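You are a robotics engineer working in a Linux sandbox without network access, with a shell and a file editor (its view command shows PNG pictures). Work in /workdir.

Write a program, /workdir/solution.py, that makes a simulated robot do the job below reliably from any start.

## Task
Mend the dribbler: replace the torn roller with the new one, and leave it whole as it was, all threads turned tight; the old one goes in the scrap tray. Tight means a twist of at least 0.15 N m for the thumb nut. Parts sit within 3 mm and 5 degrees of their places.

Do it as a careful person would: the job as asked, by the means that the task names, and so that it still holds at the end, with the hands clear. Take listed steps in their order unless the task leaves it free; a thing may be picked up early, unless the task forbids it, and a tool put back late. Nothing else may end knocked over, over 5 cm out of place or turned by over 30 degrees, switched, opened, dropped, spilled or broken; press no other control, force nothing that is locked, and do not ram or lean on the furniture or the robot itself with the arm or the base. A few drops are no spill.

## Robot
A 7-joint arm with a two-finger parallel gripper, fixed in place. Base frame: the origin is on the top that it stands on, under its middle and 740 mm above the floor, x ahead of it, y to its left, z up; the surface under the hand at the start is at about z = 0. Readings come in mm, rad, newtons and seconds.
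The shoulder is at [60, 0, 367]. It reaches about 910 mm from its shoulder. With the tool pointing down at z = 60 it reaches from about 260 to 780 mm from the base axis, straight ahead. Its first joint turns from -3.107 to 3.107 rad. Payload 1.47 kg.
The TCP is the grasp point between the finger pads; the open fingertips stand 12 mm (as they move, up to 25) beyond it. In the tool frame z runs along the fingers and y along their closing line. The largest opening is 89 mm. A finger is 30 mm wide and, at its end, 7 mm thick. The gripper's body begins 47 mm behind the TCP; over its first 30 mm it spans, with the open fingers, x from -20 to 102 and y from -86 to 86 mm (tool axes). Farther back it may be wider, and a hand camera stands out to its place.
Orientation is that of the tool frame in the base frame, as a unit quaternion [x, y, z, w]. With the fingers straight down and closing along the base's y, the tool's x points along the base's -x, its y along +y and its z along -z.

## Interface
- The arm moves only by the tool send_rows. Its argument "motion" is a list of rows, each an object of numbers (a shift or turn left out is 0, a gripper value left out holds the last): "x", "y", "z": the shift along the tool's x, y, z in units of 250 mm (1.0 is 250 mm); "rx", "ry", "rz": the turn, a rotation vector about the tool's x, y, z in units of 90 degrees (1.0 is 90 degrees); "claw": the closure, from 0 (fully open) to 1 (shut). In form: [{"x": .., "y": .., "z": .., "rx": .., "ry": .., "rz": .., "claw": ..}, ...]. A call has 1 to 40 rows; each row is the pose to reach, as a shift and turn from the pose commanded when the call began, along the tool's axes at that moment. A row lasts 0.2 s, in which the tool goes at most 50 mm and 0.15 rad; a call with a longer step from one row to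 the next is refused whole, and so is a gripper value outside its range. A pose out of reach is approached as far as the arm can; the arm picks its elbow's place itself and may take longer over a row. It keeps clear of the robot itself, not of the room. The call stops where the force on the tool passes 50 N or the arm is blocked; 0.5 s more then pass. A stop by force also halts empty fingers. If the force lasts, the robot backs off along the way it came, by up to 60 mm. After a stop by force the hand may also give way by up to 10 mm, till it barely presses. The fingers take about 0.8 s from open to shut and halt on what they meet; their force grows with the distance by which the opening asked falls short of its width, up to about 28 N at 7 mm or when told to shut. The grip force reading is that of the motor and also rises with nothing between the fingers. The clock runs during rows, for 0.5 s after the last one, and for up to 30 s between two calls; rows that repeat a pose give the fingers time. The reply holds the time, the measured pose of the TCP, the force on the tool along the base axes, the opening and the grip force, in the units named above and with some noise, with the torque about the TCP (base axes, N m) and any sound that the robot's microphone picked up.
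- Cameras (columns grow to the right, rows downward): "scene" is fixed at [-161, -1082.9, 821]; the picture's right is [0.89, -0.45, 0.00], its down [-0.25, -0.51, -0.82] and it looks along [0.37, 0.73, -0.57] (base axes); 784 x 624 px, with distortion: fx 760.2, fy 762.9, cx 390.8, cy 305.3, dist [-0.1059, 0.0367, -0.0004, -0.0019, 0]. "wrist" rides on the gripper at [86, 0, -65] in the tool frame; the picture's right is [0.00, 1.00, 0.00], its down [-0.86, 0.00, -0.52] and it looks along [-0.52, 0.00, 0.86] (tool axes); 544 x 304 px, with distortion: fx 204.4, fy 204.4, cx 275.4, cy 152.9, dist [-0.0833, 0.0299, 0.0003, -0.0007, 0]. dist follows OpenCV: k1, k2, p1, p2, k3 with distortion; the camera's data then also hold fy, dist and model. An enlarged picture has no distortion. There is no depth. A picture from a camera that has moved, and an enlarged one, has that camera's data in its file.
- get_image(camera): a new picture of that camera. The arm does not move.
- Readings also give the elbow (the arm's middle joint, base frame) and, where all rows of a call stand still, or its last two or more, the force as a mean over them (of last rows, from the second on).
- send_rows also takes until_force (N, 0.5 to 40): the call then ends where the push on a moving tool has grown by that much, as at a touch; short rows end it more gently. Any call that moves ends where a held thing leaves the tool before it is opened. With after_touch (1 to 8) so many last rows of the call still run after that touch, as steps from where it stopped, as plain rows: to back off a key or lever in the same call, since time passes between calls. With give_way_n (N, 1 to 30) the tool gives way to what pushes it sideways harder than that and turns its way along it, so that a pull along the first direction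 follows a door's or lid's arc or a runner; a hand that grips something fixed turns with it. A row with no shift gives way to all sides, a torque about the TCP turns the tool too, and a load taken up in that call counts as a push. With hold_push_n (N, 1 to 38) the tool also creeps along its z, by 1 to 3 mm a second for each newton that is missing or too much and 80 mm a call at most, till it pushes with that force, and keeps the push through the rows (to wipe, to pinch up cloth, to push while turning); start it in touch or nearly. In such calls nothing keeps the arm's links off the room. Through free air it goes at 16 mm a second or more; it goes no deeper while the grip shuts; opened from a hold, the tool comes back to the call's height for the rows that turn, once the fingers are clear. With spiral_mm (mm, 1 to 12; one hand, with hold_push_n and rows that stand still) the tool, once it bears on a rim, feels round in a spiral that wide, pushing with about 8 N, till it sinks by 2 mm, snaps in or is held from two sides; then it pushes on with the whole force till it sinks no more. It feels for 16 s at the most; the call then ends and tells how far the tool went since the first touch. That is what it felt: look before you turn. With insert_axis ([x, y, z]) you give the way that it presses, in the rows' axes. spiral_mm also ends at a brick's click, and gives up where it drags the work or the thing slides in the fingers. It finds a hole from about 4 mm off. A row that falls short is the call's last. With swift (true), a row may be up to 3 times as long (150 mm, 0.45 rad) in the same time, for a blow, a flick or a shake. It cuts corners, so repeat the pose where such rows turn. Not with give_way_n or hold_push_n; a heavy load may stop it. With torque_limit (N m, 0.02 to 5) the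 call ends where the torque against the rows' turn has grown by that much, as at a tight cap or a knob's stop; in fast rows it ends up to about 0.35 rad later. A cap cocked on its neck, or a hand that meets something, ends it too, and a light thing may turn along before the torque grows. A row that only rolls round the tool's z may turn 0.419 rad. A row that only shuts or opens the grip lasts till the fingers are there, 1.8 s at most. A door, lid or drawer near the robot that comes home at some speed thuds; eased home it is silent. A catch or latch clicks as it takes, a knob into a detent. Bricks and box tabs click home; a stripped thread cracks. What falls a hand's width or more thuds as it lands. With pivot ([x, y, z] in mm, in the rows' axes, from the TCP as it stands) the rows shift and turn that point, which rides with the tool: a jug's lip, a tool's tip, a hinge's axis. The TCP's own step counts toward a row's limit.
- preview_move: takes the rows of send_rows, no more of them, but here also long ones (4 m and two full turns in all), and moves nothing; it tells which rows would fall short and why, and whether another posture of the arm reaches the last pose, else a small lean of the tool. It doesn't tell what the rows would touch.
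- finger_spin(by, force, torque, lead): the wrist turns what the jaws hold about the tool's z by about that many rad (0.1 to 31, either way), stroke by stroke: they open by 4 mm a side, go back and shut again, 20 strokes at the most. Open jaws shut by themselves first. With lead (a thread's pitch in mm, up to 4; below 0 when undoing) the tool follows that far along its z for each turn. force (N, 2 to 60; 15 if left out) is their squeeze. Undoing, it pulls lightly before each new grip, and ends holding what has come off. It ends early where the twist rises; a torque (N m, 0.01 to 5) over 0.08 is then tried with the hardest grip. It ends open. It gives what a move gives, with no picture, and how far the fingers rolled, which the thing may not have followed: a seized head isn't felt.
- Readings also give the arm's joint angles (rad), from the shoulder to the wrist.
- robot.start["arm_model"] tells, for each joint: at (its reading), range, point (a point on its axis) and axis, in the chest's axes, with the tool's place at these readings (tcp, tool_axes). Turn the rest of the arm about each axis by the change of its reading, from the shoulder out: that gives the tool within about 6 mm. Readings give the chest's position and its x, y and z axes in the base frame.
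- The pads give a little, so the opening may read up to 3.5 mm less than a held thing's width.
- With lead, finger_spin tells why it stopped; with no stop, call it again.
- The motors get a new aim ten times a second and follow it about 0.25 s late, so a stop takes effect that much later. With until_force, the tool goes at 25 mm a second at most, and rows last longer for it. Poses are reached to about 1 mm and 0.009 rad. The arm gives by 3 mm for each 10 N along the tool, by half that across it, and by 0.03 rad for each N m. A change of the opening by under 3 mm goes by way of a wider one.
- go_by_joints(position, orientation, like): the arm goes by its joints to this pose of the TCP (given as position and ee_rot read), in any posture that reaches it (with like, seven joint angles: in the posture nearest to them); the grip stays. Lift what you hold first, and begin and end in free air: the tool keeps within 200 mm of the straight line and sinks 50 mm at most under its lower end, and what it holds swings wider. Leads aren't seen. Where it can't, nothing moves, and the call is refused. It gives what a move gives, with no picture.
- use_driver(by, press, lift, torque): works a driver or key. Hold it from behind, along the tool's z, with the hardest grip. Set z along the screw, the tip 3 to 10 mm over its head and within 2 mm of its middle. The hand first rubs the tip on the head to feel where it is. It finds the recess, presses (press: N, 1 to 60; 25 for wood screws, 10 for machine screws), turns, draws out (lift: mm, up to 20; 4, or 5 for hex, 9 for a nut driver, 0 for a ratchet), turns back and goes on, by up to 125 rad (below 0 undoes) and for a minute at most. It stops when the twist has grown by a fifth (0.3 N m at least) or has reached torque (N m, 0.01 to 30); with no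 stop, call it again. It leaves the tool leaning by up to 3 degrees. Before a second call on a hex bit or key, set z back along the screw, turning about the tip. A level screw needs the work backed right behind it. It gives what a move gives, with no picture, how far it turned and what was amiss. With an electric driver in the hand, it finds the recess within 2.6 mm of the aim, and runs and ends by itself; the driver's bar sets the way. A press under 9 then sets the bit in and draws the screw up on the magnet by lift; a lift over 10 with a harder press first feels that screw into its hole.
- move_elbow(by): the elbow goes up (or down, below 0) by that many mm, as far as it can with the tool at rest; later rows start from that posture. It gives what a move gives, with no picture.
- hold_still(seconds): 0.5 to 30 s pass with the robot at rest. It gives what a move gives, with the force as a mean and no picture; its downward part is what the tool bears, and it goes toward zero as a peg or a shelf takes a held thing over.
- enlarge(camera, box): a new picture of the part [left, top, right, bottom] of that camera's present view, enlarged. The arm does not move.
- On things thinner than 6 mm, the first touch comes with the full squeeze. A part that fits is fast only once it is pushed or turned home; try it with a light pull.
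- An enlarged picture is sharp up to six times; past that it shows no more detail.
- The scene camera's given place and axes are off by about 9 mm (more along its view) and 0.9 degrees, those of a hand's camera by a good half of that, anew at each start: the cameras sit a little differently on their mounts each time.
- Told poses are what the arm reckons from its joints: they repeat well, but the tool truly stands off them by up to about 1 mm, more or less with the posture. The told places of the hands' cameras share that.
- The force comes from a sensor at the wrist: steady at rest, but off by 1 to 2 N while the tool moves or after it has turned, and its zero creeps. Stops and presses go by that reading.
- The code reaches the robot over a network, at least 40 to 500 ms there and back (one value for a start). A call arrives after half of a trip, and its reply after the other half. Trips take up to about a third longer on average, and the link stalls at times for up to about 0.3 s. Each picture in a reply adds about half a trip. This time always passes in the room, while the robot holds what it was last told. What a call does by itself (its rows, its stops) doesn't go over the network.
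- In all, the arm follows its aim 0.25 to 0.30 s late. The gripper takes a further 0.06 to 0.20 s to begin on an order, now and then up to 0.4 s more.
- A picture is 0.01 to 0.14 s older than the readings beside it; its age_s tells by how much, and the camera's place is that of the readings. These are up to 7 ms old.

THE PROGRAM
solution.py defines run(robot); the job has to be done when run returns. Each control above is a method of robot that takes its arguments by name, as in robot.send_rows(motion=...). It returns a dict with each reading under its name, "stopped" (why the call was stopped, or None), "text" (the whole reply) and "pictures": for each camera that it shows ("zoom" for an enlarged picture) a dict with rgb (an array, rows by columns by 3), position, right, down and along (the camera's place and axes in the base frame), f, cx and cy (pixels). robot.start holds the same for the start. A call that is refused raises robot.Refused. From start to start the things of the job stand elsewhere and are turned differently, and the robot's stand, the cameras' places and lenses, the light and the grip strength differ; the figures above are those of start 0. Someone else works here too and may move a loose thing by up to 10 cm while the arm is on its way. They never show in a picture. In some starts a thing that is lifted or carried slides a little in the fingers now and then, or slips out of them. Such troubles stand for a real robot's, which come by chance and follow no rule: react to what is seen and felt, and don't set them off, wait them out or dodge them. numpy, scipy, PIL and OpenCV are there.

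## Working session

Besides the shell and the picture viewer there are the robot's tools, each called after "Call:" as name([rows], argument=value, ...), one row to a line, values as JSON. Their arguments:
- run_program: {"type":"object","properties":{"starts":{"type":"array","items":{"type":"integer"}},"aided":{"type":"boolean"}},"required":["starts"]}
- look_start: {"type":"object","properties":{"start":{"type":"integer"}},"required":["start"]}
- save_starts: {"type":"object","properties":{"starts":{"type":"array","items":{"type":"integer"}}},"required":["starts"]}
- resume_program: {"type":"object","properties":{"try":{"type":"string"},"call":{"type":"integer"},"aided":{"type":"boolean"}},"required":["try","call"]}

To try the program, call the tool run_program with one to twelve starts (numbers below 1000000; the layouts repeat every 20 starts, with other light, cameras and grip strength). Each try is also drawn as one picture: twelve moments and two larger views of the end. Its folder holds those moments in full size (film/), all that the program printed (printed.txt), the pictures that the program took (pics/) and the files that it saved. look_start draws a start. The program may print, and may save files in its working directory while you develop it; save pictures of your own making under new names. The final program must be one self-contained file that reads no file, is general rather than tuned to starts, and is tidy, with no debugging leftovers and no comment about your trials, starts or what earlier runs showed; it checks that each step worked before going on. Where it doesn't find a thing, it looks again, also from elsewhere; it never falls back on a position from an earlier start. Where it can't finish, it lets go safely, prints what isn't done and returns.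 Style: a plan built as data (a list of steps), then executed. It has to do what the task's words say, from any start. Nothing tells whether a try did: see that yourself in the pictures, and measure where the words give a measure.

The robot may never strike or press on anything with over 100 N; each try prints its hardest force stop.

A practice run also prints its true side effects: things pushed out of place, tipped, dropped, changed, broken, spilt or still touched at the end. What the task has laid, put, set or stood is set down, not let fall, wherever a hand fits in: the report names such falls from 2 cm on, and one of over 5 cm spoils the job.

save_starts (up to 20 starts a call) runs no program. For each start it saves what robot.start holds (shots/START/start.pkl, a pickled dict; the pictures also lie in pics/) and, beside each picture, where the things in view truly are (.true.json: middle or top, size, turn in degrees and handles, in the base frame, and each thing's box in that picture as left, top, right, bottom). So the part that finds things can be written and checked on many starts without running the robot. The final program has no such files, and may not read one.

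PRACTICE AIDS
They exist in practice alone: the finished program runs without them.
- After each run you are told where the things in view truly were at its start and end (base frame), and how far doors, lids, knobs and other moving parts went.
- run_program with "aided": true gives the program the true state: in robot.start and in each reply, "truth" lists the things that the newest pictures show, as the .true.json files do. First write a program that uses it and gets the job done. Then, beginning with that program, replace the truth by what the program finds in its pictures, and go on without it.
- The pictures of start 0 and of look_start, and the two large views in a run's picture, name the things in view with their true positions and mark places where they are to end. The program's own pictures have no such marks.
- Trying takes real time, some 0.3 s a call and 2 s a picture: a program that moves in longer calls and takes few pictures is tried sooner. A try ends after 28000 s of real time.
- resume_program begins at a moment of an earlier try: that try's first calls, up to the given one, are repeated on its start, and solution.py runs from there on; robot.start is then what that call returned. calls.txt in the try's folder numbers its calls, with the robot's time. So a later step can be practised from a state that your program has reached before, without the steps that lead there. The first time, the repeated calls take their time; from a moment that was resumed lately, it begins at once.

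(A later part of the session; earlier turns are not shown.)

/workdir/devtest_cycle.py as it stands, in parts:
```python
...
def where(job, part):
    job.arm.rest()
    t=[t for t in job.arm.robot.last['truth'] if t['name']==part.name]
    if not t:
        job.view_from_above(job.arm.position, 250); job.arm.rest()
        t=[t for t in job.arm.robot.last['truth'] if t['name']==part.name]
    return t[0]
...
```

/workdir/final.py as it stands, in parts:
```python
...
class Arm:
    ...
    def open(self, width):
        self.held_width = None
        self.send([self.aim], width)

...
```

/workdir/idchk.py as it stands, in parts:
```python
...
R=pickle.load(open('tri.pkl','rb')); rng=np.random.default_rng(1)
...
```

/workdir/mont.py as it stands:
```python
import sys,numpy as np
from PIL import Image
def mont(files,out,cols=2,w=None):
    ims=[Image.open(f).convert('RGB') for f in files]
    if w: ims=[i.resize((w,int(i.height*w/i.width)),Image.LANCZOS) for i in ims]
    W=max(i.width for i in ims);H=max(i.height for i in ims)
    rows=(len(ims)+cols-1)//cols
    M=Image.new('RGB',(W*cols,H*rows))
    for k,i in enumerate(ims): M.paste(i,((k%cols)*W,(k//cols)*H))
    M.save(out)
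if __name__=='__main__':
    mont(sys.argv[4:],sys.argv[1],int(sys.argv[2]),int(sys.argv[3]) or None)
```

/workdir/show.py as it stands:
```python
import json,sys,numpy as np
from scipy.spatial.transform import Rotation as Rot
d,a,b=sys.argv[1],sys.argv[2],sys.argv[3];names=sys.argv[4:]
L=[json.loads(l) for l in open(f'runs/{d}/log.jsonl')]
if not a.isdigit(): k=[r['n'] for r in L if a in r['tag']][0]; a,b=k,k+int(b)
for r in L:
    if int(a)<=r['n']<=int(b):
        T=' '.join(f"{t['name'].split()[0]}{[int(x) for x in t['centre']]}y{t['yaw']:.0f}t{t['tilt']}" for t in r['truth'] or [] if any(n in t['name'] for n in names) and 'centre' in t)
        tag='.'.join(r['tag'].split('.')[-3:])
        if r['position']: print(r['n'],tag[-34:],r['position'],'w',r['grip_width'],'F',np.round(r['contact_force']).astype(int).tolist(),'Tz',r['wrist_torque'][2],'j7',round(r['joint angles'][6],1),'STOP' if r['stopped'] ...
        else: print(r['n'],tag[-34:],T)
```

View /workdir/m.png

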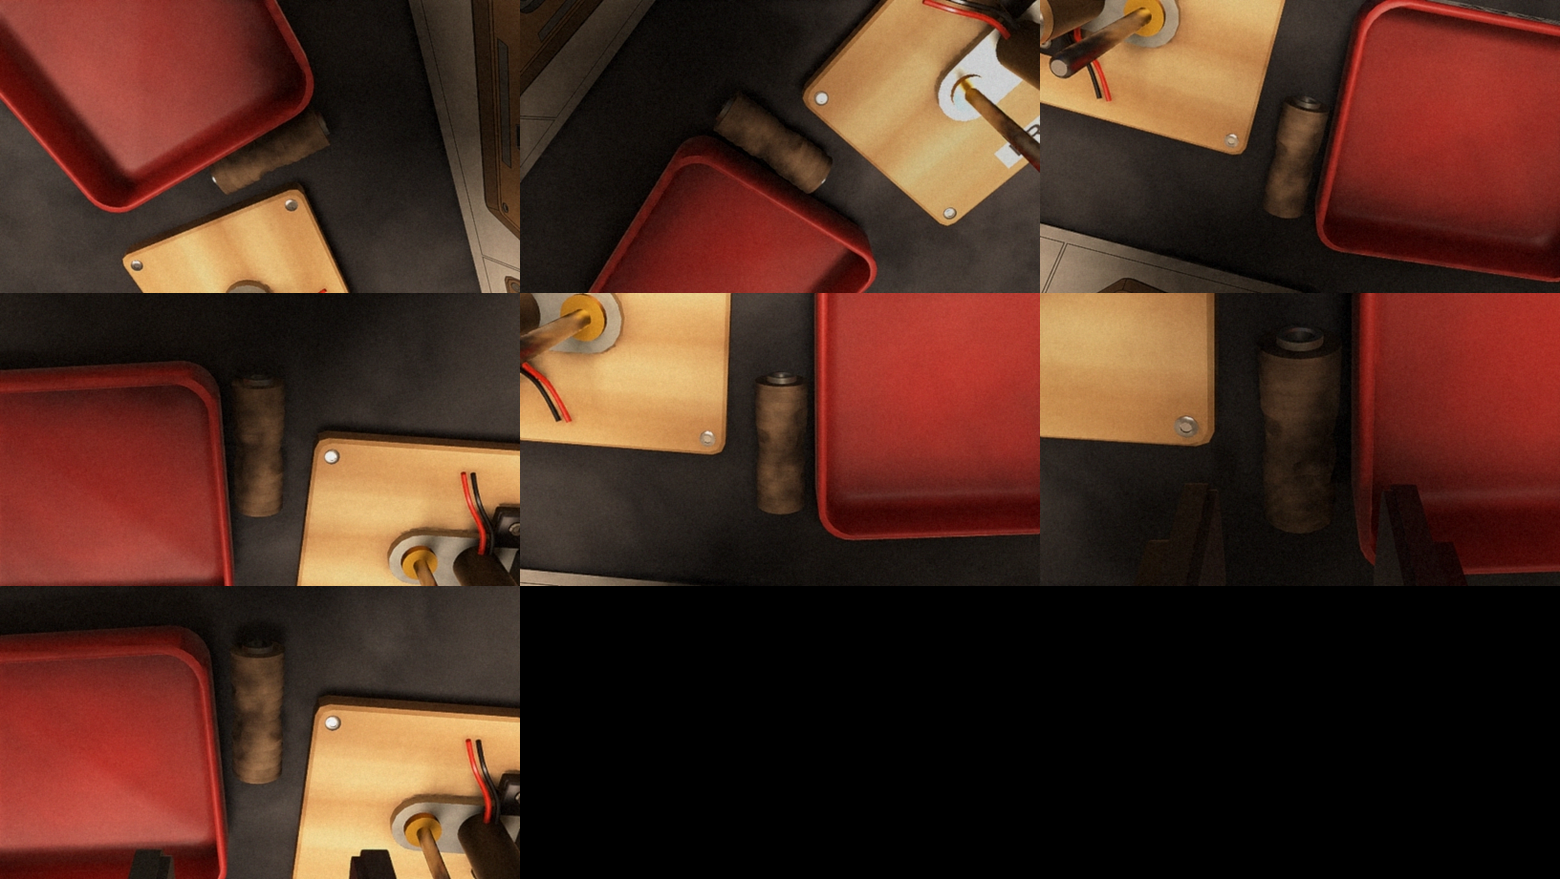

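```bash
cd /workdir; pk(){ ls runs/$1/p*png | awk -F/ -v a=$2 -v b=$3 '{n=substr($3,2); sub(/_.*/,"",n); if(n+0>=a&&n+0<=b) print}'; }; python3 mont.py m.png 4 400 $(pk 033_start540 500 512|tail -4) $(pk 033_start565 574 586|tail -4) $(pk 033_start510 168 181|tail -4) $(pk 033_start510 258 272 | tail -4) $(pk 033_start551 760 772|tail -4) $(pk 033_start502 130 142|tail -4); python3 show.py 033_start551 764 775 side | cut -c1-200;  python3 show.py 033_start540 403 425 torn | cut -c1-200; python3 show.py 033_start565 580 590 new | cut -c1-200; python3 show.py 033_start510 175 186 side | cut -c1-200
```

```text
764 examine.look_round.travel [601.9, -77.2, 155.5] w 60.0 F [0, 0, 0] Tz -0.01 j7 2.3  side[583, -82, 12]y174t101 
765 examine.look_round.zoom side[583, -82, 12]y174t101
766 _e.true_of.rest [602.1, -77.1, 155.6] w 60.0 F [0, 0, 0] Tz -0.01 j7 2.3  side[583, -82, 12]y174t101 
767 approach.travel.right_elbow [602.0, -77.2, 155.5] w 60.0 F [0, 0, 0] Tz -0.01 j7 2.2  side[583, -82, 12]y174t101 
768 take_loose.approach.travel [587.4, -80.2, 155.5] w 30.8 F [0, -1, 0] Tz 0.06 j7 2.2  side[583, -82, 12]y174t101 
769 approach.sight.zoom side[583, -82, 12]y174t101
770 take.take_loose.approach [587.6, -80.7, 70.8] w 30.8 F [0, 0, 0] Tz 0.0 j7 2.2  side[583, -82, 12]y174t101 
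771 approach.sight.zoom side[583, -82, 12]y174t101
772 take.take_loose.approach [587.7, -80.7, 70.8] w 30.8 F [0, 0, 0] Tz 0.01 j7 2.2  side[583, -82, 12]y174t101 
773 close_on.feel_to.to_height [588.0, -80.8, 32.0] w 30.8 F [0, 0, 0] Tz -0.01 j7 2.2  side[583, -82, 12]y174t101 
774 take_loose.close_on.grip [588.1, -80.9, 32.1] w 15.2 F [0, 0, 0] Tz -0.02 j7 2.2  side[583, -82, 12]y177t92 
775 take_loose.sight.zoom side[583, -82, 12]y177t93
403 _e.true_of.rest [240.3, -201.5, 154.5] w 59.9 F [2, 2, -1] Tz 0.01 j7 1.9  torn[234, -201, 10]y-79t90 
404 take_loose.approach.travel [227.7, -202.2, 155.5] w 36.0 F [-1, -1, 1] Tz 0.01 j7 -0.4  torn[234, -201, 10]y-79t90 
405 take_loose.approach.travel [224.6, -202.3, 154.7] w 36.0 F [-1, 0, 0] Tz 0.0 j7 -0.9  torn[234, -201, 10]y-79t90 
406 approach.sight.zoom torn[234, -201, 10]y-79t90
407 take.take_loose.approach [224.6, -202.8, 62.0] w 36.0 F [0, 0, 0] Tz 0.0 j7 -1.4  torn[234, -201, 10]y-79t90 
408 approach.sight.zoom torn[234, -201, 10]y-79t90
409 take.take_loose.approach [224.2, -202.4, 61.7] w 36.0 F [0, 0, 0] Tz 0.0 j7 -1.4  torn[234, -201, 10]y-79t90 
410 close_on.feel_to.to_height [224.2, -202.6, 36.6] w 36.0 F [0, 0, 0] Tz 0.0 j7 -1.5 STOP torn[234, -201, 10]y-79t90 
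411 take_loose.close_on.shift [224.2, -202.8, 37.0] w 36.0 F [0, 0, 0] Tz 0.01 j7 -1.5  torn[234, -201, 10]y-79t90 
412 take_loose.close_on.grip [224.3, -203.1, 37.4] w 18.4 F [0, 0, 0] Tz 0.0 j7 -1.5  torn[234, -201, 10]y-80t90 
413 take_loose.sight.zoom torn[234, -201, 10]y-80t90
414 take_loose.lift.to_height [224.1, -202.5, 155.2] w 18.4 F [0, 0, 0] Tz 0.0 j7 -0.9  torn[234, -201, 128]y-80t90 
415 take_loose.set_down.travel [167.1, -427.8, 156.6] w 0.0 F [-1, 0, 0] Tz -0.01 j7 -1.7 STOP torn[256, -259, 22]y143t90 ['heard: thud']
416 examine.look_round.travel [168.7, -426.4, 154.9] w 59.9 F [0, 0, 0] Tz 0.0 j7 -2.2  torn[256, -259, 22]y143t90 
417 examine.look_round.zoom torn[256, -259, 22]y143t90
418 examine.look_round.travel [168.9, -426.6, 154.9] w 59.9 F [1, 1, 0] Tz -0.01 j7 -0.3  torn[256, -259, 22]y143t90 
419 examine.look_round.zoom torn[256, -259, 22]y143t90
420 look_round.travel.right_elbow [169.1, -426.6, 154.6] w 59.9 F [1, 0, 0] Tz 0.0 j7 -0.3  torn[256, -259, 22]y143t90 
421 examine.look_round.travel [168.8, -426.7, 154.6] w 59.9 F [3, 3, -2] Tz 0.01 j7 1.5  torn[256, -259, 22]y143t90 
422 examine.look_round.zoom torn[256, -259, 22]y143t90
423 overview.travel.right_elbow [169.0, -426.6, 154.7] w 59.9 F [3, 3, -2] Tz 0.01 j7 1.8  torn[256, -259, 22]y143t90 
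424 new_things.overview.travel [271.0, -302.8, 400.9] w 88.7 F [0, 0, 0] Tz 0.0 j7 0.2  torn[256, -259, 22]y143t90 
425 new_things.overview.rest [270.9, -302.9, 400.5] w 88.7 F [0, 0, 0] Tz 0.0 j7 0.2  torn[256, -259, 22]y143t90 
580 _e.true_of.rest [487.5, -107.9, 154.8] w 59.8 F [-1, 0, 0] Tz 0.0 j7 2.1  new[487, -117, 22]y148t90 
581 take_loose.approach.travel [489.7, -107.4, 155.0] w 36.0 F [0, 0, 0] Tz -0.02 j7 -0.2  new[487, -117, 22]y148t90 
582 take_loose.approach.travel [489.8, -107.6, 155.0] w 36.0 F [0, 0, 0] Tz 0.0 j7 -0.8  new[487, -117, 22]y148t90 
583 approach.sight.zoom new[487, -117, 22]y148t90
584 take.take_loose.approach [490.2, -107.2, 74.6] w 36.0 F [0, 0, 0] Tz 0.0 j7 -0.6  new[487, -117, 22]y148t90 
585 approach.sight.zoom new[487, -117, 22]y148t90
586 take.take_loose.approach [490.0, -107.1, 74.7] w 36.0 F [0, 0, 0] Tz -0.01 j7 -0.6  new[487, -117, 22]y148t90 
587 close_on.feel_to.to_height [490.6, -107.6, 44.9] w 36.0 F [-1, 0, 0] Tz 0.0 j7 -0.6 STOP new[487, -117, 22]y148t90 
588 recover.open [490.6, -107.2, 44.9] w 47.9 F [0, 1, 0] Tz 0.04 j7 -0.6  new[487, -117, 22]y148t90 
589 recover.to_height [489.9, -107.5, 154.6] w 47.9 F [0, 0, 0] Tz -0.01 j7 -0.8  new[487, -117, 22]y148t90 
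590 look_round.travel.right_elbow [490.3, -106.9, 155.3] w 47.9 F [0, 0, 0] Tz 0.01 j7 -1.0  new[487, -117, 22]y148t90 
175 _e.true_of.rest [173.6, -251.5, 154.9] w 60.0 F [0, -1, 0] Tz -0.01 j7 1.9  side[189, -250, 12]y26t101 
176 take_loose.approach.travel [163.6, -257.0, 154.8] w 30.8 F [0, 0, 0] Tz 0.0 j7 1.5  side[189, -250, 12]y26t101 
177 approach.sight.zoom side[189, -250, 12]y26t101
178 take.take_loose.approach [164.7, -255.3, 66.6] w 30.8 F [0, 0, 0] Tz -0.02 j7 1.5  side[189, -250, 12]y26t101 
179 approach.sight.zoom side[189, -250, 12]y26t101
180 take.take_loose.approach [164.1, -257.3, 66.6] w 30.8 F [0, 0, 0] Tz 0.01 j7 1.5  side[189, -250, 12]y26t101 
181 close_on.feel_to.to_height [163.4, -257.3, 37.1] w 30.8 F [0, 1, 2] Tz -0.01 j7 1.5 STOP side[189, -250, 12]y26t101 
182 take_loose.close_on.shift [163.9, -258.2, 36.9] w 30.8 F [0, 0, 1] Tz 0.01 j7 1.5  side[189, -250, 12]y26t101 
183 take_loose.close_on.grip [163.9, -257.9, 37.1] w 17.9 F [0, 0, -1] Tz 0.01 j7 1.5  side[188, -247, 13]y26t90 
184 recover.open [163.8, -257.7, 37.1] w 32.3 F [0, 0, 0] Tz 0.0 j7 1.5  side[188, -247, 13]y26t90 
185 recover.to_height [163.7, -256.9, 154.6] w 32.3 F [0, 0, 0] Tz 0.01 j7 1.5  side[188, -247, 13]y26t90 
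186 examine.look_round.travel [164.0, -257.4, 154.5] w 60.4 F [0, 0, -1] Tz 0.01 j7 -0.9  side[188, -247, 13]y26t90 
```

View /workdir/m.png

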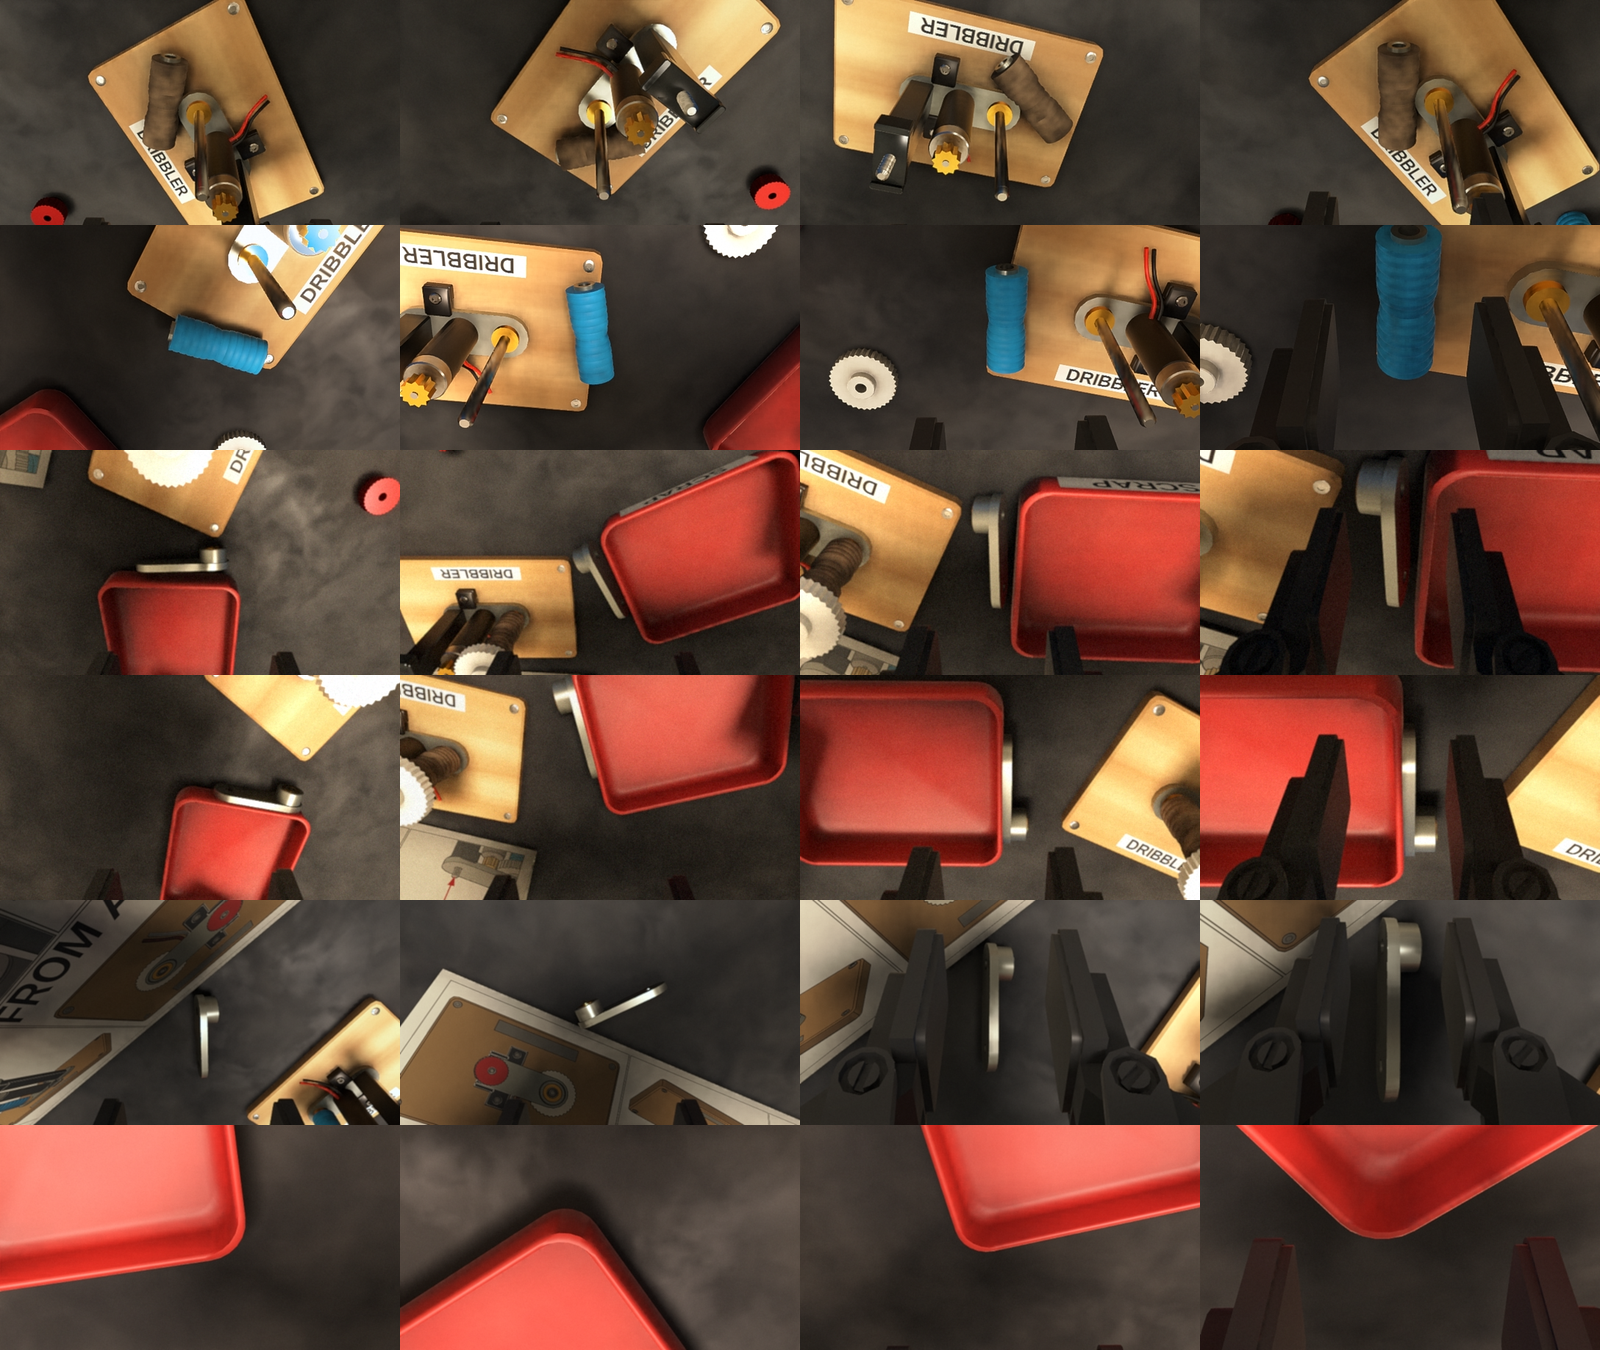

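```bash
cd /workdir; python3 show.py 033_start551 775 801 side | cut -c1-200; python3 - <<'E'
import json
for l in open('runs/033_start551/log.jsonl'):
    r=json.loads(l)
    if 776<=r['n']<=782: print(r['n'],r['joint angles'],r['ee_rot'])
E
python3 show.py 033_start540 100 165 thumb | grep -E "true_of|approach|grip|STOP"| cut -c1-170;  grep -E "^(11[0-9]|12[0-9]) " runs/033_start540/match.txt | tail -22
```

```text
775 take_loose.sight.zoom side[583, -82, 12]y177t93
776 take_loose.lift.to_height [587.3, -80.5, 157.8] w 15.2 F [0, 0, -1] Tz -0.03 j7 2.2  side[582, -81, 138]y177t92 
777 set_down.travel.right_elbow [587.5, -81.7, 158.2] w 15.2 F [0, 0, 0] Tz -0.02 j7 2.4  side[583, -82, 139]y177t92 
778 take_loose.set_down.travel [394.0, -425.9, 158.1] w 15.2 F [0, 0, 0] Tz -0.01 j7 1.3  side[389, -428, 138]y-159t93 
779 take_loose.set_down.to_height [394.7, -426.1, 66.7] w 15.2 F [0, 0, 0] Tz -0.02 j7 1.2  side[390, -429, 47]y-159t93 
780 set_down.feel_to.to_height [394.2, -426.3, 32.2] w 15.2 F [0, 0, 0] Tz 0.0 j7 1.2 STOP side[390, -429, 12]y-159t93 
781 take_loose.set_down.open [394.2, -426.3, 32.2] w 30.8 F [0, 0, 0] Tz -0.02 j7 1.2  side[390, -431, 12]y-159t101 
782 take_loose.set_down.to_height [394.0, -425.1, 74.0] w 30.8 F [0, 0, 0] Tz -0.02 j7 1.2  side[390, -431, 12]y-159t101 
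783 look_round.travel.to_height [393.8, -426.0, 154.1] w 30.8 F [0, 0, 0] Tz -0.01 j7 1.3  side[390, -431, 12]y-159t101 
784 look_round.travel.right_elbow [393.3, -426.7, 154.5] w 30.8 F [0, 0, 0] Tz -0.01 j7 1.1  side[390, -431, 12]y-159t101 
785 examine.look_round.travel [407.9, -419.0, 154.0] w 59.6 F [0, 0, 0] Tz -0.01 j7 1.2  side[390, -431, 12]y-159t101 
786 recover.open [408.7, -418.6, 155.2] w 71.5 F [0, 0, 0] Tz -0.01 j7 1.2  side[390, -431, 12]y-159t101 
787 examine.look_round.travel [408.0, -417.4, 154.8] w 59.6 F [0, 0, 0] Tz -0.01 j7 1.1  side[390, -431, 12]y-159t101 
788 recover.open [408.0, -417.4, 154.8] w 71.5 F [0, 0, 0] Tz 0.0 j7 1.1  side[390, -431, 12]y-159t101 
789 recover.to_height [408.2, -416.9, 155.6] w 71.5 F [0, 0, 0] Tz -0.01 j7 1.1  side[390, -431, 12]y-159t101 
790 examine.look_round.travel [407.8, -416.5, 155.2] w 59.6 F [0, 0, 0] Tz -0.01 j7 1.1  side[390, -431, 12]y-159t101 
791 recover.open [407.8, -416.5, 155.1] w 71.5 F [0, 0, 0] Tz -0.01 j7 1.1  side[390, -431, 12]y-159t101 
792 examine.look_round.travel [408.6, -416.0, 155.0] w 59.6 F [0, 0, 0] Tz -0.01 j7 1.1  side[390, -431, 12]y-159t101 
793 recover.open [408.6, -416.0, 154.9] w 71.5 F [0, 0, 0] Tz -0.01 j7 1.1  side[390, -431, 12]y-159t101 
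794 recover.to_height [408.5, -415.3, 155.2] w 71.5 F [0, 0, 0] Tz 0.0 j7 1.1  side[390, -431, 12]y-159t101 
795 examine.look_round.travel [408.4, -415.2, 155.0] w 59.6 F [0, 0, 0] Tz -0.01 j7 1.1  side[390, -431, 12]y-159t101 
796 recover.open [408.4, -415.2, 154.9] w 71.5 F [0, 0, 0] Tz 0.0 j7 1.1  side[390, -431, 12]y-159t101 
797 recover.to_height [408.2, -414.6, 155.1] w 71.5 F [0, 0, 0] Tz -0.01 j7 1.1  side[390, -431, 12]y-159t101 
798 examine.look_round.travel [408.2, -414.4, 155.1] w 59.6 F [0, 0, 0] Tz -0.01 j7 1.1  side[390, -431, 12]y-159t101 
799 recover.open [408.2, -414.4, 155.0] w 71.5 F [0, 0, 0] Tz 0.0 j7 1.1  side[390, -431, 12]y-159t101 
800 withdraw.open [408.2, -414.3, 155.0] w 83.5 F [0, 0, 0] Tz -0.01 j7 1.1  side[390, -431, 12]y-159t101 
801 withdraw.to_height [406.9, -414.1, 260.7] w 83.5 F [0, 0, 0] Tz -0.01 j7 1.1  side[390, -431, 12]y-159t101 
776 [2.131, -0.517, -2.384, 2.19, -2.587, 0.199, 2.194] [0.93, -0.042, 0.365, 0.017]
777 [2.26, -0.469, -2.499, 2.168, -2.704, 0.162, 2.374] [0.929, -0.042, 0.366, 0.018]
778 [1.555, -1.059, -2.573, 1.297, -2.812, -0.913, 1.333] [0.919, 0.149, 0.361, -0.059]
779 [1.58, -1.267, -2.608, 1.204, -2.822, -0.838, 1.232] [0.919, 0.149, 0.361, -0.059]
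780 [1.599, -1.36, -2.625, 1.131, -2.822, -0.831, 1.196] [0.919, 0.148, 0.361, -0.059]
781 [1.599, -1.36, -2.625, 1.131, -2.822, -0.831, 1.196] [0.919, 0.148, 0.361, -0.059]
782 [1.581, -1.243, -2.618, 1.222, -2.805, -0.843, 1.229] [0.919, 0.148, 0.36, -0.06]
108 drop.true_of.rest [194.2, -309.6, 159.6] w 38.0 F [0, 0, 0] Tz 0.0 j7 0.2  thumb[196, -441, 8]y72t180 
115 _e.true_of.rest [194.3, -309.7, 155.2] w 59.9 F [2, 2, -1] Tz 0.01 j7 1.9  thumb[196, -441, 8]y72t180 
116 take_loose.approach.travel [203.5, -296.5, 155.1] w 40.0 F [2, 2, -1] Tz -0.03 j7 1.1  thumb[196, -441, 8]y72t180 
117 approach.sight.zoom thumb[196, -441, 8]y72t180
125 _e.true_of.rest [207.5, -295.3, 154.9] w 59.9 F [2, 2, -1] Tz 0.01 j7 1.9  thumb[196, -441, 8]y72t180 
126 take_loose.approach.travel [201.6, -277.0, 154.7] w 40.0 F [3, 3, -2] Tz 0.01 j7 2.1  thumb[196, -441, 8]y72t180 
127 approach.sight.zoom thumb[196, -441, 8]y72t180
135 _e.true_of.rest [209.1, -279.0, 155.1] w 59.9 F [2, 2, -1] Tz 0.01 j7 1.9  thumb[196, -441, 8]y72t180 
136 take_loose.approach.travel [217.9, -293.3, 155.0] w 40.0 F [0, -1, 0] Tz 0.08 j7 -0.5  thumb[196, -441, 8]y72t180 
137 take_loose.approach.travel [219.4, -295.4, 155.2] w 40.0 F [0, -1, 0] Tz 0.1 j7 -0.9  thumb[196, -441, 8]y72t180 
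138 approach.sight.zoom thumb[196, -441, 8]y72t180
139 take.take_loose.approach [218.7, -285.4, 87.3] w 40.0 F [0, 0, 0] Tz -0.02 j7 -1.1  thumb[196, -441, 8]y72t180 
140 approach.sight.zoom thumb[196, -441, 8]y72t180
164 _e.true_of.rest [196.4, -438.1, 154.9] w 59.9 F [3, 3, -2] Tz 0.01 j7 1.7  thumb[196, -441, 8]y72t180 
165 take_loose.approach.travel [196.8, -441.0, 155.5] w 40.0 F [0, 1, 0] Tz -0.01 j7 -0.6  thumb[196, -441, 8]y72t180 
114 72 near [ 194.2 -309.6    0. ] d [ 15.  -22.1] yaw 0.0 q 0.07
114 72 near [ 209.2 -331.7    0. ] d [-0.1  0.3] yaw 0.0 q 0.07
114 96 near [ 194.2 -309.6    0. ] d [14.8  2.4] yaw 0.0 q 0.09
114 96 near [ 209.  -307.2    0. ] d [-0.3 -0.1] yaw 0.0 q 0.08
114 80 near [ 194.2 -309.6    0. ] d [22.   1.3] yaw -1.5 q 0.12
114 80 near [ 216.2 -308.3    0. ] d [-0.1 -0.1] yaw -0.9 q 0.11
114 80 near [ 222.2 -308.5    0. ] d [9.6 6.4] yaw 181.2 q 0.47
114 72 near [ 194.2 -309.6    0. ] d [14.8 11.5] yaw 187.6 q 0.27
114 72 near [ 209.  -298.1    0. ] d [-0.1 -0.9] yaw 185.1 q 0.23
114 72 near [ 208.  -298.2    0. ] d [10.8 -3.3] yaw 365.9 q 0.11
117 72 near [ 207.3 -295.4    5.4] d [11.5 -3.5] yaw -156.2 q 0.43
124 72 near [ 207.3 -295.4    0. ] d [18.1 17.9] yaw 0.0 q 0.13
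124 72 near [ 225.5 -277.5    0. ] d [5.9 1.7] yaw 0.0 q 0.29
124 96 near [ 207.3 -295.4    0. ] d [  1.5 -10. ] yaw 0.0 q 0.10
124 96 near [ 208.8 -305.4    0. ] d [-0.1  0.5] yaw 0.0 q 0.09
124 80 near [ 207.3 -295.4    0. ] d [20.2 12. ] yaw 354.5 q 0.26
124 80 near [ 227.6 -283.4    0. ] d [-0. -0.] yaw 354.6 q 0.18
124 80 near [ 233.6 -284.     0. ] d [-1.2  6.5] yaw 538.3 q 0.47
124 72 near [ 207.3 -295.4    0. ] d [ 6.7 11.9] yaw 190.3 q 0.25
124 72 near [ 214.1 -283.5    0. ] d [-0.2  0.7] yaw 194.6 q 0.20
124 72 near [ 213.1 -283.7    0. ] d [7.1 2.4] yaw 367.4 q 0.10
127 72 near [ 209.1 -279.6   19. ] d [  2.2 -23.9] yaw 170.8 q 0.47
```

```bash
cd /workdir; python3 - <<'E'
import json,numpy as np
from scipy.spatial.transform import Rotation as R
for l in open('runs/033_start551/log.jsonl'):
    r=json.loads(l)
    if 738<=r['n']<=776 and r['joint angles']: 
        a=R.from_quat(r['ee_rot']).as_matrix()
        print(r['n'],r['tag'][-30:],np.round(r['joint angles'],2),r['position'],'lean',round(np.arcsin(a[2,0]),2),'yaw',round(np.arctan2(a[1,1],a[0,1])+np.pi/2,2))
E
cat idchk.py; cat tri.py
```

```text
738 drop [ 2.37 -0.24 -2.58  2.35 -0.9   0.62  1.92] [498.7, -136.2, 161.3] lean 0.37 yaw -1.39
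739 drop [ 2.14 -0.31 -2.44  2.27 -0.33  0.66  1.34] [499.4, -136.3, 161.4] lean 0.0 yaw -1.39
740 drop.true_of.rest [ 2.14 -0.31 -2.44  2.27 -0.33  0.66  1.34] [499.1, -136.2, 161.2] lean 0.0 yaw -1.39
741 e._e.examine.look_round.travel [ 1.73 -0.58 -2.01  2.23 -0.76  0.8  -0.95] [499.6, -134.9, 155.6] lean -0.0 yaw 1.19
742 e._e.examine.look_round.travel [ 1.68 -0.67 -1.93  2.22 -0.87  0.87 -1.39] [499.9, -134.4, 155.2] lean 0.0 yaw 1.7
744 .look_round.travel.right_elbow [ 2.23 -0.31 -2.53  2.27 -0.3   0.64 -1.78] [499.6, -134.7, 154.8] lean 0.0 yaw 1.7
745 e._e.examine.look_round.travel [ 2.31 -0.3  -2.61  2.27 -0.25  0.63  0.19] [499.6, -134.5, 154.6] lean -0.0 yaw -0.3
747 e._e.examine.look_round.travel [ 2.35 -0.28 -2.65  2.28 -0.23  0.62  2.17] [499.3, -134.8, 154.7] lean 0.0 yaw 3.98
749 ads.new_things.overview.travel [ 1.9  -0.06 -2.33  1.78 -0.04  1.31  0.03] [502.5, -215.2, 400.2] lean 0.0 yaw -0.45
750 leads.new_things.overview.rest [ 1.9  -0.06 -2.33  1.78 -0.04  1.32  0.04] [502.5, -215.3, 400.0] lean 0.0 yaw -0.46
752 ads.new_things.overview.travel [ 1.96  0.37 -2.47  2.31  0.4   0.66 -0.29] [503.0, -215.7, 400.6] lean 0.5 yaw -0.46
753 leads.new_things.overview.rest [ 1.96  0.37 -2.47  2.31  0.4   0.66 -0.29] [503.3, -215.5, 400.0] lean 0.5 yaw -0.46
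755 .look_round.travel.right_elbow [ 2.22  0.32 -2.71  2.31  0.23  0.63 -0.17] [503.3, -215.4, 399.9] lean 0.5 yaw -0.46
756 e._e.examine.look_round.travel [ 2.48 -0.57 -2.57  1.9  -0.42  0.8  -1.72] [602.3, -77.1, 155.3] lean 0.0 yaw 1.85
758 .look_round.travel.right_elbow [ 2.62 -0.52 -2.73  1.91 -0.29  0.77 -1.8 ] [602.1, -76.7, 154.9] lean 0.0 yaw 1.86
759 ne.look_round.travel.to_height [ 2.44 -0.3  -2.49  1.67 -0.19  1.23 -1.87] [601.2, -76.9, 344.6] lean 0.0 yaw 1.86
760 e._e.examine.look_round.travel [ 2.48 -0.29 -2.54  1.68 -0.18  1.23  0.12] [601.7, -76.8, 344.3] lean 0.0 yaw -0.14
761 e._e.examine.look_round.travel [ 2.48 -0.56 -2.57  1.9  -0.41  0.79  0.28] [602.1, -76.7, 155.4] lean 0.0 yaw -0.14
763 .look_round.travel.right_elbow [ 2.63 -0.52 -2.74  1.91 -0.28  0.76  0.19] [601.9, -77.3, 155.6] lean 0.0 yaw -0.14
764 e._e.examine.look_round.travel [ 2.49 -0.56 -2.58  1.9  -0.41  0.8   2.27] [601.9, -77.2, 155.5] lean 0.0 yaw 4.14
766 ake.take_loose._e.true_of.rest [ 2.49 -0.56 -2.58  1.9  -0.41  0.8   2.27] [602.1, -77.1, 155.6] lean 0.0 yaw 4.15
767 se.approach.travel.right_elbow [ 2.61 -0.53 -2.72  1.91 -0.3   0.77  2.2 ] [602.0, -77.2, 155.5] lean 0.0 yaw 4.14
768 ake.take_loose.approach.travel [ 2.13 -0.52 -2.38  2.19 -2.58  0.21  2.19] [587.4, -80.2, 155.5] lean 0.75 yaw -0.1
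770 bring.take.take_loose.approach [ 2.16 -0.79 -2.42  2.15 -2.74  0.4   2.21] [587.6, -80.7, 70.8] lean 0.75 yaw -0.1
772 bring.take.take_loose.approach [ 2.16 -0.79 -2.42  2.15 -2.74  0.4   2.21] [587.7, -80.7, 70.8] lean 0.75 yaw -0.1
773 ose.close_on.feel_to.to_height [ 2.18 -0.91 -2.45  2.11 -2.82  0.46  2.22] [588.0, -80.8, 32.0] lean 0.75 yaw -0.1
774 .take.take_loose.close_on.grip [ 2.17 -0.91 -2.45  2.11 -2.82  0.45  2.21] [588.1, -80.9, 32.1] lean 0.75 yaw -0.09
776 take.take_loose.lift.to_height [ 2.13 -0.52 -2.38  2.19 -2.59  0.2   2.19] [587.3, -80.5, 157.8] lean 0.75 yaw -0.09
import pickle,sys,time,collections,numpy as np
from final import *
from shp import view,PARTS
R=pickle.load(open('tri.pkl','rb')); rng=np.random.default_rng(1)
for r in R:
    t=r['truth']; ok=r['dist'] is not None and r['dist']<45
    kind='neg' if not ok else 'std' if t['tilt'] in (0,90,180,169) else 'prop'
    if kind not in sys.argv[1] or r['n']%int(sys.argv[2]): continue
    V=Views([view(f)[0] for f in r['files']]); part=[p for p in PARTS.values() if p.name==r['part']][0]; t0=time.time()
    shapes=[part,*FALLEN[part]]+ON_EDGE*(part is PLATE and kind!='neg')
    near=r['near'] if kind=='neg' else np.r_[np.array(t['centre'][:2])+rng.uniform(-7,7,2),r['near'][2]]
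    l=V.identify(shapes,near,kind!='neg')
    res=None if not l else shapes.index(l.shape) if l.shape in shapes else 'P'
    print(kind,r['d'][5:].replace('start',''),r['n'],r['part'][:5],t and t['tilt'],'->',res,l and t and np.round(l.place-t['centre']).astype(int).tolist(),'%.0fs'%(time.time()-t0),flush=True)
import glob,json,re,pickle,numpy as np
from final import *
from shp import view,PARTS
def triples(pats):
    out=[]
    for d in sorted(sum([glob.glob(p) for p in pats],[])):
        fs=sorted(glob.glob(d+'/p*look_round.zoom.png'),key=lambda f:int(re.search(r'/p(\d+)_',f).group(1)))
        M={}
        for l in open(d+'/match.txt'):
            m=re.match(r'(\d+) (\d+) near \[(.*?)\]',l); M.setdefault(int(m[1]),(int(m[2]),np.array(m[3].split(),float)))
        ns=[int(re.search(r'/p(\d+)_',f).group(1)) for f in fs]
        seen=set()
        for i,n in enumerate(ns):
            if n not in M or i<2: continue
            size,near=M[n]; T={t['name']:t for f in fs[i-2:i+1] for t in json.load(open(f[:-4]+'.json'))['truth'] or [] if 'centre' in t}
            cand=[p for p in PARTS.values() if len(p.outline)==size]
            if len(cand)>1: cand=[TORN if 'scrap' in fs[i] or 'spoil' in fs[i] else NEW]
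            p=cand[0]; t=T.get(p.name)
            key=(p.name,tuple(np.round(near/4)),t and tuple(t['centre']))
            if key in seen: continue
            seen.add(key)
            out.append(dict(d=d,n=n,files=fs[i-2:i+1],part=p.name,near=near,truth=t,dist=t and float(apart(np.array(t['centre'],float),near))))
    return out
if __name__=='__main__':
    R=triples(['runs/02[789]_*','runs/03[02]_*']); pickle.dump(R,open('tri.pkl','wb'))
    import collections
    print(len(R),collections.Counter((r['part'],r['truth']['tilt'] if r['dist'] is not None and r['dist']<45 else None) for r in R))
```

```bash
cd /workdir; python3 - <<'E'
import json,glob,numpy as np
for d in sorted(glob.glob('runs/02[5-9]*')+glob.glob('runs/03*')):
    try: L=[json.loads(l) for l in open(d+'/log.jsonl')]
    except Exception: continue
    L=[r for r in L if r['joint angles'] and r['n']>8]
    J=np.array([r['joint angles'] for r in L])
    if not len(J): continue
    f3=np.where(abs(J[:,2])>1.5)[0]; f5=np.where(abs(J[:,4])>1.5)[0]
    if len(f3) or len(f5): print(d[5:],len(L),'j3',len(f3),f3.size and (L[f3[0]]['n'],L[f3[0]]['tag'][-32:]),'j5',len(f5),f5.size and (L[f5[0]]['n'],L[f5[0]]['tag'][-32:]),'end',np.round(J[-1,[2,4]],1))
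print(len(glob.glob('runs/02[5-9]*')+glob.glob('runs/03*')))
E
```

```text
027_start420 304 j3 22 (237, 't.bring.take.take_loose.approach') j5 2 (162, '.turn_over.tip.feel_to.to_height') end [-0.5 -0.2]
028_start441 613 j3 86 (208, 'rap._e.examine.look_round.travel') j5 0 0 end [0.1 0. ]
028_start445 633 j3 399 (156, 'spoil.to_height') j5 6 (686, 'ng.take.take_loose.turn_over.tip') end [-2.6 -0.2]
028_start450 574 j3 0 0 j5 8 (444, 'spoil.tip') end [-0.6 -0.1]
028_start456 314 j3 56 (258, 'ng.take.take_loose.turn_over.tip') j5 0 0 end [-0.6 -0.2]
029_start441 692 j3 101 (395, 'ose._e.examine.look_round.travel') j5 0 0 end [-2.3  0.3]
029_start450 625 j3 0 0 j5 3 (626, 'ng.take.take_loose.turn_over.tip') end [0. 0.]
029_start456 696 j3 48 (285, 'ose._e.examine.look_round.travel') j5 0 0 end [ 0. -0.]
029_start463 653 j3 6 (347, 'spoil.tip') j5 0 0 end [-0.3 -0.1]
029_start468 761 j3 0 0 j5 10 (519, 'spoil.tip') end [-0.9 -0.3]
029_start474 620 j3 1 (449, 'ose._e.examine.look_round.travel') j5 3 (552, 'spoil.tip') end [0.3 0.1]
030_start468 716 j3 9 (355, 'ose._e.examine.look_round.travel') j5 5 (504, 'spoil.tip.feel_to.to_height') end [-0.5 -0.2]
030_start516 736 j3 483 (294, 'ose._e.examine.look_round.travel') j5 18 (334, '.turn_over.tip.feel_to.to_height') end [-2.3  0. ]
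030_start539 639 j3 335 (373, 'spoil.tip') j5 12 (383, 'spoil.tip') end [2.5 0.1]
032_start540 467 j3 53 (158, 'rk.take.take_loose.turn_over.tip') j5 10 (343, 'loose.close_on.feel_to.to_height') end [-2.5  0.3]
032_start546 584 j3 14 (262, 'rk.take.take_loose.turn_over.tip') j5 0 0 end [-0.1  0. ]
033_start540 780 j3 100 (137, '.take.take_loose.approach.travel') j5 2 (755, 'loose.close_on.feel_to.to_height') end [-2.2  0.4]
033_start551 626 j3 227 (511, 'ose._e.examine.look_round.travel') j5 31 (768, '.take.take_loose.approach.travel') end [-3.1 -3.1]
033_start565 535 j3 232 (219, 'rk.take.take_loose.turn_over.tip') j5 6 (306, 'rk.take.take_loose.turn_over.tip') end [-1.5 -0.2]
43
```

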